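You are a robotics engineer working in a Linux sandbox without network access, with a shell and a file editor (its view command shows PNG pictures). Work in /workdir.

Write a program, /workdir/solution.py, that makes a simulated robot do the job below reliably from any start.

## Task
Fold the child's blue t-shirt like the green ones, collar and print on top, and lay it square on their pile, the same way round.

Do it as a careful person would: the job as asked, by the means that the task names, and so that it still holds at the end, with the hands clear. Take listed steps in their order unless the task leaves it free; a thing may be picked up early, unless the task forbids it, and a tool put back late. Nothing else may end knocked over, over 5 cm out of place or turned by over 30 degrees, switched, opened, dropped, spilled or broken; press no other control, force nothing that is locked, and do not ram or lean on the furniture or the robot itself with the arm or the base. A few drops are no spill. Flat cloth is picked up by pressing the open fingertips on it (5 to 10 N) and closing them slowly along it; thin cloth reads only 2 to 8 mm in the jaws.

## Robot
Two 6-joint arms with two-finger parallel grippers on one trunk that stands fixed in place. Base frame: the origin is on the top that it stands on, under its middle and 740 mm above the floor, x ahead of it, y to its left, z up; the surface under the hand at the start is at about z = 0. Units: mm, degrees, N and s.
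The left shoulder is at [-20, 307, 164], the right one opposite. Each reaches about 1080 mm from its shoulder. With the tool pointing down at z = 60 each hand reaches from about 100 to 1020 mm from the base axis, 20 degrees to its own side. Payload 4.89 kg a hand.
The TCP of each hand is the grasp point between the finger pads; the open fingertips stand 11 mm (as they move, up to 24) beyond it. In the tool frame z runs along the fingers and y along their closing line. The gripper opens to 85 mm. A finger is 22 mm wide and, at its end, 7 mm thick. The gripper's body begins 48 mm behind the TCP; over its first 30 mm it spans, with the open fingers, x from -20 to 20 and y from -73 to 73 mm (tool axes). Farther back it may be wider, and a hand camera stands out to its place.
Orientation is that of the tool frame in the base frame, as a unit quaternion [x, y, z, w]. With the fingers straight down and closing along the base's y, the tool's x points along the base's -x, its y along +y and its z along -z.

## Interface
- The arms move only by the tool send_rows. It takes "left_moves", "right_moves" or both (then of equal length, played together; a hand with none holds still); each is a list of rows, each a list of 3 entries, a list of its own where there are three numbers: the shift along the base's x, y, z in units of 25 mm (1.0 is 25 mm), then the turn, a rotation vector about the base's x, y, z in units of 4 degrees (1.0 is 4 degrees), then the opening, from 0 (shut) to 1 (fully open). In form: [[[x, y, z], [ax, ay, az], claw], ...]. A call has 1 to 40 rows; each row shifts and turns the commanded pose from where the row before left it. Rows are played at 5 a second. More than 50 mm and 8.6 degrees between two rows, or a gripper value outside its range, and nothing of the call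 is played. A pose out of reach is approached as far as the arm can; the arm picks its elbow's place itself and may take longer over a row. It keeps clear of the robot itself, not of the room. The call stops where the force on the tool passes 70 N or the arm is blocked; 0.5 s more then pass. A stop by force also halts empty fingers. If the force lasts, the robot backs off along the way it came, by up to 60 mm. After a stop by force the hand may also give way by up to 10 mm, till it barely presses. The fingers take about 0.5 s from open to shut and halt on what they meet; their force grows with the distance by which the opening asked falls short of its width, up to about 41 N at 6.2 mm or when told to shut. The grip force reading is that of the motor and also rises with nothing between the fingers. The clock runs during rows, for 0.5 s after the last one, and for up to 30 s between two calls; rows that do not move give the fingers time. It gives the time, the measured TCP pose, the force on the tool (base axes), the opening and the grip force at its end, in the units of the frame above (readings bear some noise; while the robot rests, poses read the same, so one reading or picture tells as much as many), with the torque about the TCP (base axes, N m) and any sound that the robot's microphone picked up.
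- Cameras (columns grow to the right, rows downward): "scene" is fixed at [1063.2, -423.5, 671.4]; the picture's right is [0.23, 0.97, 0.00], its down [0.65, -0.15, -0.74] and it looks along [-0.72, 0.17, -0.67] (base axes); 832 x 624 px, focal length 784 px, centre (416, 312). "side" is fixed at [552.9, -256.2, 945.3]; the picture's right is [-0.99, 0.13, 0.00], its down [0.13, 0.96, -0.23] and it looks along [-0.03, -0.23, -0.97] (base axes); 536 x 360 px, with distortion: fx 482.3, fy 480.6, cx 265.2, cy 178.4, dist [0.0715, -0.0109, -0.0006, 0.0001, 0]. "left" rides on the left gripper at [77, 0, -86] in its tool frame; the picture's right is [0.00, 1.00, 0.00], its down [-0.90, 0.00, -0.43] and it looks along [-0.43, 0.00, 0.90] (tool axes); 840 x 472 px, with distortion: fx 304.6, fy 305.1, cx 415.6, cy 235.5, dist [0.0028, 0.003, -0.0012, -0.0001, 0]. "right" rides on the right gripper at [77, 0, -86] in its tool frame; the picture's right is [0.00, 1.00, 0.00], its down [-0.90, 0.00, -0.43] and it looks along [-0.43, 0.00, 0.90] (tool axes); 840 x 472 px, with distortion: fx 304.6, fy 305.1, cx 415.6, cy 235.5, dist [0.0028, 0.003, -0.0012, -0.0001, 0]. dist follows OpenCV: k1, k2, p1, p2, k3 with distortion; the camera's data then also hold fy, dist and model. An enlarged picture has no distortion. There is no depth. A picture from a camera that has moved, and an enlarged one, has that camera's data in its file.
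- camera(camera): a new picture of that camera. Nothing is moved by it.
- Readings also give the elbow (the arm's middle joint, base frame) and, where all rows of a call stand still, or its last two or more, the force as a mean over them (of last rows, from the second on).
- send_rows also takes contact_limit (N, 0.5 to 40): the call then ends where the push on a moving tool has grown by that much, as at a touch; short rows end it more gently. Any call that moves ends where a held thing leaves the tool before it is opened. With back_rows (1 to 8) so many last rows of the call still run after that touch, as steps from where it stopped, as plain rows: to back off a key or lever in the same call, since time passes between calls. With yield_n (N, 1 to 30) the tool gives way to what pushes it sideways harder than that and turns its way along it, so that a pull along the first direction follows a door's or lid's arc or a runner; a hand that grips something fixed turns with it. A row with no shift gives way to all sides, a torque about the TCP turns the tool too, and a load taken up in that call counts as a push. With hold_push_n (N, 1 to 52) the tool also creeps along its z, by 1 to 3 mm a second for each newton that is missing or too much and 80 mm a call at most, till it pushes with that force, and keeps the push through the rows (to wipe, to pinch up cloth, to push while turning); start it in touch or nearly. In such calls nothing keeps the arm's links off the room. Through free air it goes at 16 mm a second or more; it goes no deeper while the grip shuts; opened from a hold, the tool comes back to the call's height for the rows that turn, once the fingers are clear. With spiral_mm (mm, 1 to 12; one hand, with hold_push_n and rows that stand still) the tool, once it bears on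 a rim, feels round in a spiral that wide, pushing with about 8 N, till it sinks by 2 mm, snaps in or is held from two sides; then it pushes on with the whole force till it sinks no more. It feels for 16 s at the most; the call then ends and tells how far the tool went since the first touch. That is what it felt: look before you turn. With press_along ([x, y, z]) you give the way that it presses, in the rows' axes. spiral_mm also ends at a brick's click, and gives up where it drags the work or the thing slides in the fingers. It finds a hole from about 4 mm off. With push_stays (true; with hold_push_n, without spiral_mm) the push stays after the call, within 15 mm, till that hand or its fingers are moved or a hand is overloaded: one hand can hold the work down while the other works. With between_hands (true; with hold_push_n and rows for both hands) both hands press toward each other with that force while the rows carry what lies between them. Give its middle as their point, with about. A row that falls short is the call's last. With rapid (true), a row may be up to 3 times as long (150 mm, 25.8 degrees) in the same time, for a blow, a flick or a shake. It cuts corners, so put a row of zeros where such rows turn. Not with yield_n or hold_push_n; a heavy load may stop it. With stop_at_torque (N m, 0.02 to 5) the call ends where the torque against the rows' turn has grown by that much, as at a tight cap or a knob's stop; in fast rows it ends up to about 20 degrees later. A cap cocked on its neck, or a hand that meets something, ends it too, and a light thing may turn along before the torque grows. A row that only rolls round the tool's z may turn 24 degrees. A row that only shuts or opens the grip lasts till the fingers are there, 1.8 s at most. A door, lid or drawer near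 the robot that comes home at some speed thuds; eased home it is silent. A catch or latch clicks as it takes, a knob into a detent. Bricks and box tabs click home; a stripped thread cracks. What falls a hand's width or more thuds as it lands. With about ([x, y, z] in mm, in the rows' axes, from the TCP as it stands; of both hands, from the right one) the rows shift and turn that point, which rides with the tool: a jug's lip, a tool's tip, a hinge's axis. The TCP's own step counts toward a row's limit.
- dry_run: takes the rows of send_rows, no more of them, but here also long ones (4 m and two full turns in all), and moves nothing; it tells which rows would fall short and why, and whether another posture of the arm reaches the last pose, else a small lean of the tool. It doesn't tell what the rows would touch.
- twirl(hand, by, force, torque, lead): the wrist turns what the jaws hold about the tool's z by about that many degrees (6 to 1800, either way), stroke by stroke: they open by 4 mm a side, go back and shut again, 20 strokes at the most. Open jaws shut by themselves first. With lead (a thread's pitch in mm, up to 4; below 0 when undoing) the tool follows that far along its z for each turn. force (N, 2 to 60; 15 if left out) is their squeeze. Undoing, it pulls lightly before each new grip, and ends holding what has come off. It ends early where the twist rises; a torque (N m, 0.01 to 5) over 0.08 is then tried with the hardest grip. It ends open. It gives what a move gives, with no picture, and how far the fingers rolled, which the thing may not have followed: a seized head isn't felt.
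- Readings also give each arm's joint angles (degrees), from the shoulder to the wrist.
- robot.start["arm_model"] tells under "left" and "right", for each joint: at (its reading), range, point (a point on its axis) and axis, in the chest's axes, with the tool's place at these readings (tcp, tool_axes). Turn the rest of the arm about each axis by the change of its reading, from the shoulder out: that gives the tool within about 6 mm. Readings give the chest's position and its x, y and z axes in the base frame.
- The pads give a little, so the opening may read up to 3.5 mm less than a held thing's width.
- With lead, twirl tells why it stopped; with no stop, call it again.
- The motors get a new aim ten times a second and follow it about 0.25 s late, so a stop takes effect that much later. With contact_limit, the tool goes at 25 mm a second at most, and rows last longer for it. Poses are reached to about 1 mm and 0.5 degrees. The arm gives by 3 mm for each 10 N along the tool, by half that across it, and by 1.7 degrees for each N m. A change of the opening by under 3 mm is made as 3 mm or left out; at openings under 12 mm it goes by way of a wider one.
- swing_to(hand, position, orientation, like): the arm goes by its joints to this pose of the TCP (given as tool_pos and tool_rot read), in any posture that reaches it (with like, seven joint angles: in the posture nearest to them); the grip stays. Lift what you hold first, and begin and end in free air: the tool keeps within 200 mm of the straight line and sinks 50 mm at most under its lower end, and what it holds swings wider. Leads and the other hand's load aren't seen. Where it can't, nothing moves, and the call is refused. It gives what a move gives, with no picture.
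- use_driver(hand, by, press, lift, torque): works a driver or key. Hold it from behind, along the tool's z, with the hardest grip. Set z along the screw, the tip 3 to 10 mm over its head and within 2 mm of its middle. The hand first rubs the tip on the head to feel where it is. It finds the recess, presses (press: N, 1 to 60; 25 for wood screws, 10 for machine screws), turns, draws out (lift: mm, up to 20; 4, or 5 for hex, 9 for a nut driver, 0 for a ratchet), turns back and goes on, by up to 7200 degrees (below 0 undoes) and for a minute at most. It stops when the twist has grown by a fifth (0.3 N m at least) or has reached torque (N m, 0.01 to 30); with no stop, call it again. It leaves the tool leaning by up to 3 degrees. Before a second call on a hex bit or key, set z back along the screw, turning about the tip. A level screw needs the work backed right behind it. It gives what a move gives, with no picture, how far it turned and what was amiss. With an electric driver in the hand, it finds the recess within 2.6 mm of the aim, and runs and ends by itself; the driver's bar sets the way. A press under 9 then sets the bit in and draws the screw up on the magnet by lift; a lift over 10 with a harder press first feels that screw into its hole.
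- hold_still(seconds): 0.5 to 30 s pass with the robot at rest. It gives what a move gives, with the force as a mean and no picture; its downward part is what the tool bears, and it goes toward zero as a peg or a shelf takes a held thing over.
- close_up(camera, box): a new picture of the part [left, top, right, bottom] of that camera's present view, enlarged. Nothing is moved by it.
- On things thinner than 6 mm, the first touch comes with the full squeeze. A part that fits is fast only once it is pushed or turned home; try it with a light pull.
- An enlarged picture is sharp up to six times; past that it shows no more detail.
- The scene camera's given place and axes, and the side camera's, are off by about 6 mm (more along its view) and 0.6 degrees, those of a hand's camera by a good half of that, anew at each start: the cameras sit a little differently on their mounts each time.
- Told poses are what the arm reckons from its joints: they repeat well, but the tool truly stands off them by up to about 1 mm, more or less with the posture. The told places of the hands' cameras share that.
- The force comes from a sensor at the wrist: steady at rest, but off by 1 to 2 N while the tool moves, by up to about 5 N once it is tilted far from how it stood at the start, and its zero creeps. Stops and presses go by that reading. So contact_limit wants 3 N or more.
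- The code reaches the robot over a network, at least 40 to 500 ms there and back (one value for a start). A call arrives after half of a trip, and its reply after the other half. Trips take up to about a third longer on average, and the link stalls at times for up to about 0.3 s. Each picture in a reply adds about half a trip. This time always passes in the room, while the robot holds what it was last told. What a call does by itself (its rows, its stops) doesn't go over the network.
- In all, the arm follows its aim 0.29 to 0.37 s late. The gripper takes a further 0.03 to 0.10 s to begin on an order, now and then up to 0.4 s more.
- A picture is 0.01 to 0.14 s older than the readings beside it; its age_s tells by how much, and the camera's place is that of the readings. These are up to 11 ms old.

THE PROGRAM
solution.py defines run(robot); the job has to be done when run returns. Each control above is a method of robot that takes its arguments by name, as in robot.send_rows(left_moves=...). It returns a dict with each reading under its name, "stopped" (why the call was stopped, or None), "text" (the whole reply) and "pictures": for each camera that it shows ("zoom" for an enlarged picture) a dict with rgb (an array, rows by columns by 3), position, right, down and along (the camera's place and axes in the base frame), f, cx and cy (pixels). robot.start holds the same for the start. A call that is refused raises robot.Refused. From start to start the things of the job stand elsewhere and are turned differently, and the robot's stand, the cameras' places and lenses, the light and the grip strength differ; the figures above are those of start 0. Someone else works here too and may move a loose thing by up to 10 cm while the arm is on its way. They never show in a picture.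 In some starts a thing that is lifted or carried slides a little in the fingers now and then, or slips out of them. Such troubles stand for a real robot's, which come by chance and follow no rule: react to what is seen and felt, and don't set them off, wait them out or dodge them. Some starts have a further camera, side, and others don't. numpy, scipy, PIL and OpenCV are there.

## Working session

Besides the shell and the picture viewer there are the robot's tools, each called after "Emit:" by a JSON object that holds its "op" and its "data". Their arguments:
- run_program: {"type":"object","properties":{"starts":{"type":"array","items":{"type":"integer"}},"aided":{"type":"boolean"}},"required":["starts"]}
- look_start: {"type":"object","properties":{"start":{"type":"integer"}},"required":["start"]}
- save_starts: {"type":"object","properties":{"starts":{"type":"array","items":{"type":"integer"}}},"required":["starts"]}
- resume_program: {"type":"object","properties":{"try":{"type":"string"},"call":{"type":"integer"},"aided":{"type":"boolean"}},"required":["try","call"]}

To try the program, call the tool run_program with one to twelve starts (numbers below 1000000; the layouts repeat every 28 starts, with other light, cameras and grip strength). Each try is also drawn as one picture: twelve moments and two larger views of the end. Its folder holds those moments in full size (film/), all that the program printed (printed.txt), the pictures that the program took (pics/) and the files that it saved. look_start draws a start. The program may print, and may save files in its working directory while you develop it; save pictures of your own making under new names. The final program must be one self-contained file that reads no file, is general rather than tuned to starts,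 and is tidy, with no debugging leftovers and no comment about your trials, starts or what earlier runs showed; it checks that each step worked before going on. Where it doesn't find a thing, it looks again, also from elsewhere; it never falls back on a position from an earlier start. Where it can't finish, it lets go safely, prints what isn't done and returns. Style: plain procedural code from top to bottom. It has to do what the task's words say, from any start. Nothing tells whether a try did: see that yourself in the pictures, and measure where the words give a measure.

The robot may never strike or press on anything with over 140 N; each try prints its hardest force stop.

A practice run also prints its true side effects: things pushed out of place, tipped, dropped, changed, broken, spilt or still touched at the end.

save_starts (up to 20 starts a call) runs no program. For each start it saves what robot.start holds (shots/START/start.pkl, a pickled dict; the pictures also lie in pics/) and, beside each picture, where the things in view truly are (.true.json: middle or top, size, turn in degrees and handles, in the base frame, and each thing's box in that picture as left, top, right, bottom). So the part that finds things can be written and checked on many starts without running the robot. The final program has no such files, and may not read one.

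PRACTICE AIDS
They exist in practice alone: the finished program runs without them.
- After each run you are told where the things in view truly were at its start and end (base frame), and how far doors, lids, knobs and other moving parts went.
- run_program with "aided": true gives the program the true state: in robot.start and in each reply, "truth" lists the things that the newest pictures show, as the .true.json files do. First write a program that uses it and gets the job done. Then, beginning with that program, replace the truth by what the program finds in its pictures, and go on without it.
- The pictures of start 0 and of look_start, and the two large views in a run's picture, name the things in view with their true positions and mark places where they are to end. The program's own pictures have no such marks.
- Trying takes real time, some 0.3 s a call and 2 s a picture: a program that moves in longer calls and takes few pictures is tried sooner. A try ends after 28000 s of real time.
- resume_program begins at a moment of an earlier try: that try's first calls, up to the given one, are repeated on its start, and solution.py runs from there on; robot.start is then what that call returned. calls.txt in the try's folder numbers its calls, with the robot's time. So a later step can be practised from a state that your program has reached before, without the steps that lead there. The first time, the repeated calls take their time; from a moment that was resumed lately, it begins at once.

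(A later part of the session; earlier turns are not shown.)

```bash
cd /workdir; cat dev/e10.py; cat dev/views.py dev/endv.py dev/mk.py
```

```text
SIG=__SIG__
def project(pic,Q):
    d=np.asarray(Q,float)-pic['position']; z=d@pic['along']; zz=np.where(z>1,z,np.nan)
    x=(d@pic['right'])/zz; y=(d@pic['down'])/zz
    return np.stack([pic['cx']+pic['f']*x,pic['cy']+pic.get('fy',pic['f'])*y],-1)
def cloud(pic,z=4):
    X,Y=np.meshgrid(np.arange(130,700,1.5),np.arange(-320,200,1.5),indexing='ij')
    uv=np.nan_to_num(project(pic,np.stack([X,Y,0*X+z],-1)),nan=-9).astype(np.float32)
    L=np.log(cv2.remap(pic['rgb'],uv[...,0],uv[...,1],cv2.INTER_LINEAR).astype(np.float32)+4)
    c=cv2.GaussianBlur(L[...,2]-L[...,0],(0,0),1); c0=np.median(c[L.mean(2)>np.percentile(L.mean(2),70)])
    m=((c-c0>0.33)&(L.mean(2)>3.5)).astype(np.uint8)
    m=cv2.morphologyEx(m,cv2.MORPH_OPEN,np.ones((3,3),np.uint8))
    n,lab,st,_=cv2.connectedComponentsWithStats(m); m=lab==1+st[1:,4].argmax()
    return np.stack([X[m],Y[m]],1)
def variant(robot):
    p=robot.start["pictures"]["scene"]["position"]
    return int(np.argmin([np.linalg.norm(p-np.array(s)) for s in SIG]))
Y0=-60
def look(tag,x=400,z=4):
    go2(([400,330,260],down(-30),40),([x+50,Y0,380],down(0,-25),85)); return cloud(snap("right",tag),z)
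def pinch(spots,w,thick=3,hover=50):
    e=24-ext(w)
    lift={h:R.apply([0,0,e]) for h,(p,R) in spots.items()}
    side={h:abs(R.apply([11.,0,0])[2])+abs(R.apply([0,w/2+5,0])[2]) for h,(p,R) in spots.items()}
    path({h:[(P(p,hover+side[h]),R,w),(P(p,thick+1+side[h])+lift[h],None,None,2)] for h,(p,R) in spots.items()})
    for k in range(3):
        r=path({h:[(None,None,None,3)] for h in spots},hold_push_n=7,press_along=[0,0,-1])
        if min(r[h+"_ft_force"][2] for h in spots)>3.5: break
    t0={h:tip(h) for h in spots}
    ws=[x for x in (w*0.66,w*0.4) if x>13]+[0]
    path({h:[(t0[h]-spots[h][1].apply([0,0,ext(x)-ext(w)]),None,x) for k,x in enumerate(ws)] for h in spots})
def release(hands,w=26,up=60):
    path({h:[(None,None,w,1),(tip(h)-S["R"][h].apply([0,0,30])+[0,0,8],),(tip(h)-S["R"][h].apply([0,0,30])+[0,0,up],)] for h in hands})
def stretch():
    go2((tip("left")+[0,40,0],),(tip("right")-[0,40,0],),contact_limit=3,step=10)
    return tip("left")[1]-3,tip("right")[1]+3
def lay(pts,yl,yr,step=40):
    path({"left":[([x,yl,z],) for x,z in pts],"right":[([x,yr,z],) for x,z in pts]},step=step)
def flap(spots,s,U,yc,mode,t0,t1,inset,w=26):
    """spots: hand->(edge xy, fold offset)"""
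    out=np.array([0,s*1.]); R={h:down(0) if mode=="perp" else down(-90*s) for h in spots}
    path({h:[(P(p-out*inset,140),R[h],w)] for h,(p,U,D) in spots.items()})
    pinch({h:(p-out*inset,lean(R[h],-out,t0)) for h,(p,U,D) in spots.items()},w)
    ways={}
    for h,(p,U,D) in spots.items():
        d=max(D,abs(p[1]-yc))-U; yl=yc+s*U; di=d-inset-(4 if mode=="perp" else 0); ze=7+11*np.sin(np.radians(t1))
        ways[h]=[([p[0],yl+s*di*np.cos(a),di*0.85*np.sin(a)+4+(ze-4)*a/np.pi],lean(R[h],out,-t0+(t0+t1)*a/np.pi)) for a in np.radians([35,70,105,140,180])]
        ways[h][-1][0][1]-=s*(inset*0.5)
    path(ways,step=25)
    release(spots,w)
    path({h:[(tip(h)+[0,0,50],R[h])] for h in spots})
def run(robot):
    init(robot); var=variant(robot); print("variant",var)
    th=[t for t in robot.start["truth"] if "blue" in t["name"]][0]
    B,A=np.array(th["own_corners"][2][:2]),np.array(th["own_corners"][3][:2])
    pa,pb=A+[7,19],B+[2,1]
    go2((P(pa+[-20,80],180),down(15),48),(P(pb,180),down(-20),48))
    pinch({"left":(pa,down(15)),"right":(pb,down(-20))},48,thick=4,hover=60)
    path({"left":[(P(pa,130),),([560,Y0+190,340],down(60))],"right":[(P(pb,130),),([560,Y0-190,340],down(-60))]})
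    yl,yr=stretch()
    lay([(560,276),(500,191),(340,36),(260,12)],yl,yr); release(HANDS,45)
    C=look("s1",380)
    a=C[(C@[1,1]).argmax()]; b=C[(C@[1,-1]).argmax()]; u=unit(a-b); n=np.array([u[1],-u[0]]); n*=-np.sign(n[0])
    print("hem",a,b)
    pl,pr=a-u*18+n*11,b+u*18+n*11; w=125
    go2((P(pl,130),down(0),26),(P(pr,130),down(0),26))
    pinch({"left":(pl,down(0)),"right":(pr,down(0))},26)
    H,xo=[(300,150),(285,150),(300,190),(280,110),(315,130),(290,170)][var]
    path({"left":[(P(pl,60),),([420,Y0+w,200],),([320,Y0+w,H-20],)],"right":[(P(pr,60),),([420,Y0-w,200],),([320,Y0-w,H-20],)]})
    yl,yr=stretch()
    lay([(240,H),(xo,H-10),(300,H-25),(470,165),(560,50),(600,8)],yl,yr)
    release(HANDS,30)
    C=look("s2",400); un=False
    mid=C[(C[:,0]>400)&(C[:,0]<500)]; yc=(mid[:,1].max()+mid[:,1].min())/2
    mode,t0,inset="perp",0,9; t1,Us,Uh=15,95,77
    for s in(1,-1):
        far,near=("left","right") if s==1 else ("right","left")
        hc=C[(C@[1,s]).argmax()]; q=C[abs(C[:,0]-(hc[0]-20))<3]; he=q[(q[:,1]*s).argmax()]
        se=C[(C[:,1]*s)>(C[:,1]*s).max()-3].mean(0); print("edge",he,se,yc)
        flap({far:(he,Uh,0),near:(se,Us,210 if un else 0)},s,0,yc,mode,t0,t1,inset)
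        if s==1: go2(([400,250,200],down(0)),([400,-250,200],down(0)))
    C=look("flaps",400,8)
    def end(y,sg): q=C[abs(C[:,1]-y)<8]; return (q[:,0]*sg).max()*sg
    hemfirst=var>2
    xh=(end(yc+55,1)+end(yc-55,1))/2; xn=(end(yc+50,-1)+end(yc-50,-1))/2; print("ends",xh,xn)
    y=np.array([0,1.]); X=np.array([1.,0])
    def middle(x): q=C[abs(C[:,0]-x)<8]; return (q[:,1].max()+q[:,1].min())/2
    def RR(t,d=X): return (lean(lean(down(-90),-y,10),d,t),lean(lean(down(90),y,10),d,t))
    if hemfirst:
        yh=middle(xh-40); pl,pr=np.array([end(yh+58,1)-11,yh+60]),np.array([end(yh-58,1)-11,yh-60]); xe=xn+55; sg=-1; t1=0
    else:
        yh=middle(xn+60); pl,pr=np.array([end(yh+68,-1)+11,yh+68]),np.array([end(yh-68,-1)+11,yh-68]); xe=xh+[5,0,-5][var]; sg=1; t1=[30,15,30][var]
    go2((P(pl+[0,20],130),RR(0)[0],30),(P(pr-[0,20],130),RR(0)[1],30))
    pinch({"left":(pl,RR(0)[0]),"right":(pr,RR(0)[1])},30,thick=3)
    xs=(pl[0]+pr[0])/2; xm=(xs+xe)/2; R=abs(xe-xs)/2
    arc=[(xm-sg*R*np.cos(a),R*0.8*np.sin(a)+6+12*a/np.pi,t1*a/np.pi) for a in np.radians([25,55,90,125,155,180])]
    path({h:[([x,p[1],z],RR(t,-X)[k]) for x,z,t in arc] for k,(h,p) in enumerate((("left",pl),("right",pr)))},step=35)
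    release(HANDS,26)
    C=look("half",(xm+xe)/2,10)
    g=[t for t in robot.start["truth"] if "green" in t["name"]]; g=max(g,key=lambda t:t["centre"][2])
    c=np.array(g["centre"][:2]); col=np.array([np.cos(np.radians(g["yaw"]+90)),np.sin(np.radians(g["yaw"]+90))]); L=229; w=36
    flip=((0,0.98),(0.25,0.86),(0.6,0.6),(0.85,0.32),(1,0.05))
    if hemfirst:
        xf=end(yc,1); ym=middle(xf-45); p=np.array([xf-20,ym]); Lp=L-12
        if var==4:
            pl,pr=np.array([end(ym+60,1)-16,ym+60]),np.array([end(ym-60,1)-16,ym-60])
            go2((P(pl+[0,20],130),RR(0)[0],w),(P(pr-[0,20],130),RR(0)[1],w))
            pinch({"left":(pl,RR(0)[0]),"right":(pr,RR(0)[1])},w,thick=6)
            path({h:[([x,q[1],z],RR(t)[k]) for x,z,t in [(q[0]-20,70,0),(q[0]-60,200,0),(470,270,0)]+[(470-Lp*s,8+Lp*z,30*s) for s,z in flip]] for k,(h,q) in enumerate((("left",pl),("right",pr)))},step=35)
            release(HANDS,w)
        else:
            R0=down(-90); go("right",P(p,130),R0,w); pinch({"right":(p,R0)},w,thick=6)
            if var==5:
                path({"right":[([x,ym,z],lean(R0,X,t)) for x,z,t in [(p[0]-10,60,0),(p[0]+40,130,0),(540,185,0),(460,210,0),(390,190,10),(320,130,20),(270,65,25),(250,16,30)]]},step=35)
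                release(["right"],w)
            else:
                R1=down(-90+wrap(ang(-col)-180)); s0=c+col*(L/2+5)
                path({"right":[(P(p-X*30,70),),(P(p-X*120,190),R0),(P(p-X*150,310),),(P(s0+[60,0],310),R1),(P(s0,310),None,None,3)]},step=35)
                S["r"]=robot.hold_still(seconds=0.6); snap("scene","hangS")
                path({"right":[(P(s0-col*Lp*s,50+Lp*z),lean(R1,col,30*s)) for s,z in flip]},step=30)
                release(["right"],w)
        if var!=3: C=look("flip",380,10)
    if var!=3:
        xf=end(yc,-1); ym=middle(xf+45); p=np.array([xf+14,ym]); h,D={0:(45,150),1:(100,130),2:(70,140),4:(45,150),5:(70,140)}[var]
        R0=down(-90); go("right",P(p,130),R0,w); pinch({"right":(p,R0)},w,thick=6)
        def pose(piv,a,z,t=25):
            d=np.array([np.cos(np.radians(a)),np.sin(np.radians(a))]); q=piv+D*d; R=lean(down(a-270),-d,t)
            e=q-[60,-420]; r=np.linalg.norm(q+d*262*np.sin(np.radians(t))-[60,-420])
            return P(q,z),lean(R,-unit(e),np.degrees(np.arcsin(max(0,300-r)/262)))
        piv=np.array([xf+172,ym]); goal=c+col*(172-L/2); via=np.array([320.,-130]) if var<3 else None
        W=[pose(piv,180,h)]; a=180; z=h
        for q in([via,goal] if var<3 else [goal]):
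            a1=a+wrap(ang(q-piv)-a)
            W+=[pose(piv,x,z) for x in np.linspace(a,a1,2+int(abs(a1-a)/15))[1:]]
            for k in(1,2,3,4,5):
                m=piv+(q-piv)*k/5; dist=np.linalg.norm(m+D*unit(q-piv)-c); z=h+42*np.clip((260-dist)/80,0,1) if z<h+42 else z
                W.append(pose(m,a1,z))
            piv,a=q,a1
        a1=a+wrap(ang(-col)-a); W+=[pose(piv,x,z) for x in np.linspace(a,a1,2+int(abs(a1-a)/15))[1:]]
        path({"right":W},step=35)
        snap("scene","dragS")
        go("right",P(c-col*(L/2-8),58),step=20)
        release(["right"],w)
    go("right",P(c+[80,0],330),down(0,-25),85); snap("right","end"); snap("scene","endS")
import sys,glob,pickle,os; sys.path.insert(0,'dev')
from geo import *
run=sys.argv[1]; rows=[]
for s in sys.argv[2:]:
    ims=[]; seen=[]
    for f in sorted(glob.glob(f'runs/{run}_start{s}/v_*.pkl')):
        tag=os.path.basename(f)[5:-4]
        p=pickle.load(open(f,'rb'))
        if tag in('s1','endS','hangL') or (tag=='end' and ims and 'E' in seen): continue
        if tag=='end': seen.append('E')
        if tag[-1] in 'LRS': im=cv2.resize(p['rgb'][:,:,::-1],(400,306),interpolation=cv2.INTER_AREA)
        elif tag=='end': im=gridded(p,130,471,-650,-335,341/306.,55,step=100)[:306]
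        else: im=gridded(p,160,680,-300,180,1.7,5,step=100)
        im=np.ascontiguousarray(im)
        cv2.putText(im,f'{s} {tag}',(100,298),0,0.55,(0,0,0),2); ims.append(im)
    rows.append(np.hstack(ims))
W=max(r.shape[1] for r in rows)
cv2.imwrite('tmp/m.jpg',np.vstack([np.pad(r,((0,0),(0,W-r.shape[1]),(0,0))) for r in rows]),[1,90])
import sys,glob,pickle,os; sys.path.insert(0,'dev')
from geo import *
def framed(p,c,yaw,z,res=0.7,H=165,W=140):
    col=np.array([np.cos(np.radians(yaw+90)),np.sin(np.radians(yaw+90)),0]); u=np.array([col[1],-col[0],0])
    V,U=np.meshgrid(np.arange(H,-H,-res),np.arange(-W,W,res),indexing='ij')
    uv=np.nan_to_num(project(p,np.array([c[0],c[1],z])+V[...,None]*col+U[...,None]*u),nan=-9).astype(np.float32)
    im=cv2.remap(p['rgb'],uv[...,0],uv[...,1],cv2.INTER_CUBIC)[:,:,::-1].copy()
    for d,k in((0,(0,255,255)),(25,(0,0,255)),(-25,(0,0,255))):
        cv2.rectangle(im,(int((W-94.5-d)/res),int((H-114.5-d)/res)),(int((W+94.5+d)/res),int((H+114.5+d)/res)),k,1)
    return im
if __name__=='__main__':
    ims=[]
    for s in sys.argv[2:]:
        for f in sorted(glob.glob(f'runs/{sys.argv[1]}_start{s}/v_*_end.pkl')):
            im=framed(pickle.load(open(f,'rb')),(302,-490),20,52); cv2.putText(im,s,(5,20),0,.6,(0,0,0),2); ims.append(im)
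    while len(ims)%3: ims.append(0*ims[0])
    cv2.imwrite('tmp/m2.jpg',np.vstack([np.hstack(ims[i:i+3]) for i in range(0,len(ims),3)]))
import sys,pickle
sig=[pickle.load(open(f'shots/{n}/start.pkl','rb'))['pictures']['scene']['position'].tolist() for n in sys.argv[2:]]
print(sig)
open('solution.py','w').write(open('dev/lib1.py').read()+open(sys.argv[1]).read().replace('__SIG__',str(sig)))
compile(open('solution.py').read(),'s','exec')
```

Emit:
{"op": "run_program", "data": {"starts": [1,29,57,85,113,141], "aided": true}}

```text
start 1: the program ran to its end; ended at 139 s after 57 calls; force stops 0; side effects: none; picture: runs/013_start1/film.png
truly, at the start (base frame, mm): blue t-shirt middle [541.0, -264.0, 21.0], its own corners (two of the hem, then the upper outer ends) [[501.0, -276.0, 3.0], [501.0, -301.0, 2.0], [597.0, -342.0, 1.0], [406.0, -237.0, 2.0]], the middle of its top edge [517.0, -220.0, 1.0], 29% lying open; folded green t-shirt middle [302.0, -490.0, 31.0], turned 20.0 degrees; folded green t-shirt middle [293.0, -487.0, 10.0], turned 17.0 degrees
truly, at the end (base frame, mm): blue t-shirt middle [303.0, -513.0, 57.0], its own corners (two of the hem, then the upper outer ends) [[243.0, -437.0, 50.0], [243.0, -433.0, 60.0], [262.0, -479.0, 56.0], [318.0, -466.0, 55.0]], the middle of its top edge [338.0, -452.0, 64.0], 26% lying open; folded green t-shirt middle [302.0, -491.0, 31.0], turned 20.0 degrees; folded green t-shirt middle [293.0, -487.0, 10.0], turned 17.0 degrees

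start 29: the program ran to its end; ended at 145 s after 57 calls; force stops 0; side effects: child tee is still touched; picture: runs/013_start29/film.png
truly, at the start (base frame, mm): blue t-shirt middle [541.0, -264.0, 21.0], its own corners (two of the hem, then the upper outer ends) [[501.0, -276.0, 3.0], [501.0, -301.0, 2.0], [597.0, -342.0, 1.0], [406.0, -237.0, 2.0]], the middle of its top edge [517.0, -220.0, 1.0], 29% lying open; folded green t-shirt middle [302.0, -490.0, 31.0], turned 20.0 degrees; folded green t-shirt middle [293.0, -487.0, 10.0], turned 17.0 degrees
truly, at the end (base frame, mm): blue t-shirt middle [276.0, -496.0, 54.0], its own corners (two of the hem, then the upper outer ends) [[154.0, -416.0, 23.0], [175.0, -404.0, 27.0], [225.0, -490.0, 64.0], [259.0, -476.0, 82.0]], the middle of its top edge [365.0, -487.0, 67.0], 28% lying open; folded green t-shirt middle [302.0, -490.0, 31.0], turned 20.0 degrees; folded green t-shirt middle [293.0, -487.0, 10.0], turned 17.0 degrees

start 57: the program ran to its end; ended at 150 s after 57 calls; force stops 0; side effects: none; picture: runs/013_start57/film.png
truly, at the start (base frame, mm): blue t-shirt middle [541.0, -264.0, 21.0], its own corners (two of the hem, then the upper outer ends) [[501.0, -276.0, 3.0], [501.0, -301.0, 2.0], [597.0, -342.0, 1.0], [406.0, -237.0, 2.0]], the middle of its top edge [517.0, -220.0, 1.0], 29% lying open; folded green t-shirt middle [302.0, -490.0, 31.0], turned 20.0 degrees; folded green t-shirt middle [293.0, -487.0, 10.0], turned 17.0 degrees
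truly, at the end (base frame, mm): blue t-shirt middle [310.0, -521.0, 57.0], its own corners (two of the hem, then the upper outer ends) [[283.0, -432.0, 56.0], [298.0, -457.0, 56.0], [305.0, -497.0, 64.0], [316.0, -563.0, 52.0]], the middle of its top edge [277.0, -408.0, 52.0], 27% lying open; folded green t-shirt middle [302.0, -490.0, 31.0], turned 20.0 degrees; folded green t-shirt middle [293.0, -487.0, 10.0], turned 17.0 degrees

start 85: the program ran to its end; ended at 144 s after 59 calls; force stops 0; side effects: none; picture: runs/013_start85/film.png
truly, at the start (base frame, mm): blue t-shirt middle [541.0, -264.0, 21.0], its own corners (two of the hem, then the upper outer ends) [[501.0, -276.0, 3.0], [501.0, -301.0, 2.0], [597.0, -342.0, 1.0], [406.0, -237.0, 2.0]], the middle of its top edge [517.0, -220.0, 1.0], 29% lying open; folded green t-shirt middle [302.0, -490.0, 31.0], turned 20.0 degrees; folded green t-shirt middle [293.0, -487.0, 10.0], turned 17.0 degrees
truly, at the end (base frame, mm): blue t-shirt middle [291.0, -481.0, 60.0], its own corners (two of the hem, then the upper outer ends) [[269.0, -486.0, 52.0], [324.0, -419.0, 52.0], [277.0, -355.0, 19.0], [182.0, -439.0, 47.0]], the middle of its top edge [292.0, -419.0, 44.0], 28% lying open; folded green t-shirt middle [302.0, -490.0, 31.0], turned 20.0 degrees; folded green t-shirt middle [293.0, -487.0, 10.0], turned 17.0 degrees

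start 113: the program ran to its end; ended at 155 s after 64 calls; force stops 0; side effects: none; picture: runs/013_start113/film.png
truly, at the start (base frame, mm): blue t-shirt middle [541.0, -264.0, 21.0], its own corners (two of the hem, then the upper outer ends) [[501.0, -276.0, 3.0], [501.0, -301.0, 2.0], [597.0, -342.0, 1.0], [406.0, -237.0, 2.0]], the middle of its top edge [517.0, -220.0, 1.0], 29% lying open; folded green t-shirt middle [302.0, -490.0, 31.0], turned 20.0 degrees; folded green t-shirt middle [293.0, -487.0, 10.0], turned 17.0 degrees
truly, at the end (base frame, mm): blue t-shirt middle [321.0, -486.0, 52.0], its own corners (two of the hem, then the upper outer ends) [[276.0, -481.0, 46.0], [330.0, -482.0, 47.0], [305.0, -392.0, 42.0], [293.0, -379.0, 31.0]], the middle of its top edge [350.0, -350.0, 43.0], 30% lying open; folded green t-shirt middle [295.0, -516.0, 31.0], turned 20.0 degrees; folded green t-shirt middle [290.0, -498.0, 10.0], turned 17.0 degrees

start 141: the program ran to its end; ended at 169 s after 64 calls; force stops 0; side effects: none; picture: runs/013_start141/film.png
truly, at the start (base frame, mm): blue t-shirt middle [541.0, -264.0, 21.0], its own corners (two of the hem, then the upper outer ends) [[501.0, -276.0, 3.0], [501.0, -301.0, 2.0], [597.0, -342.0, 1.0], [406.0, -237.0, 2.0]], the middle of its top edge [517.0, -220.0, 1.0], 29% lying open; folded green t-shirt middle [302.0, -490.0, 31.0], turned 20.0 degrees; folded green t-shirt middle [293.0, -487.0, 10.0], turned 17.0 degrees
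truly, at the end (base frame, mm): blue t-shirt middle [304.0, -516.0, 57.0], its own corners (two of the hem, then the upper outer ends) [[262.0, -450.0, 48.0], [311.0, -445.0, 50.0], [258.0, -485.0, 56.0], [329.0, -479.0, 59.0]], the middle of its top edge [283.0, -392.0, 43.0], 28% lying open; folded green t-shirt middle [301.0, -494.0, 31.0], turned 21.0 degrees; folded green t-shirt middle [293.0, -488.0, 10.0], turned 17.0 degrees
```

```bash
cd /workdir; python dev/views.py 013 1 29 57 85 113 141; python dev/endv.py 013 1 29 57 85 113 141
```

```text
(no output)
```

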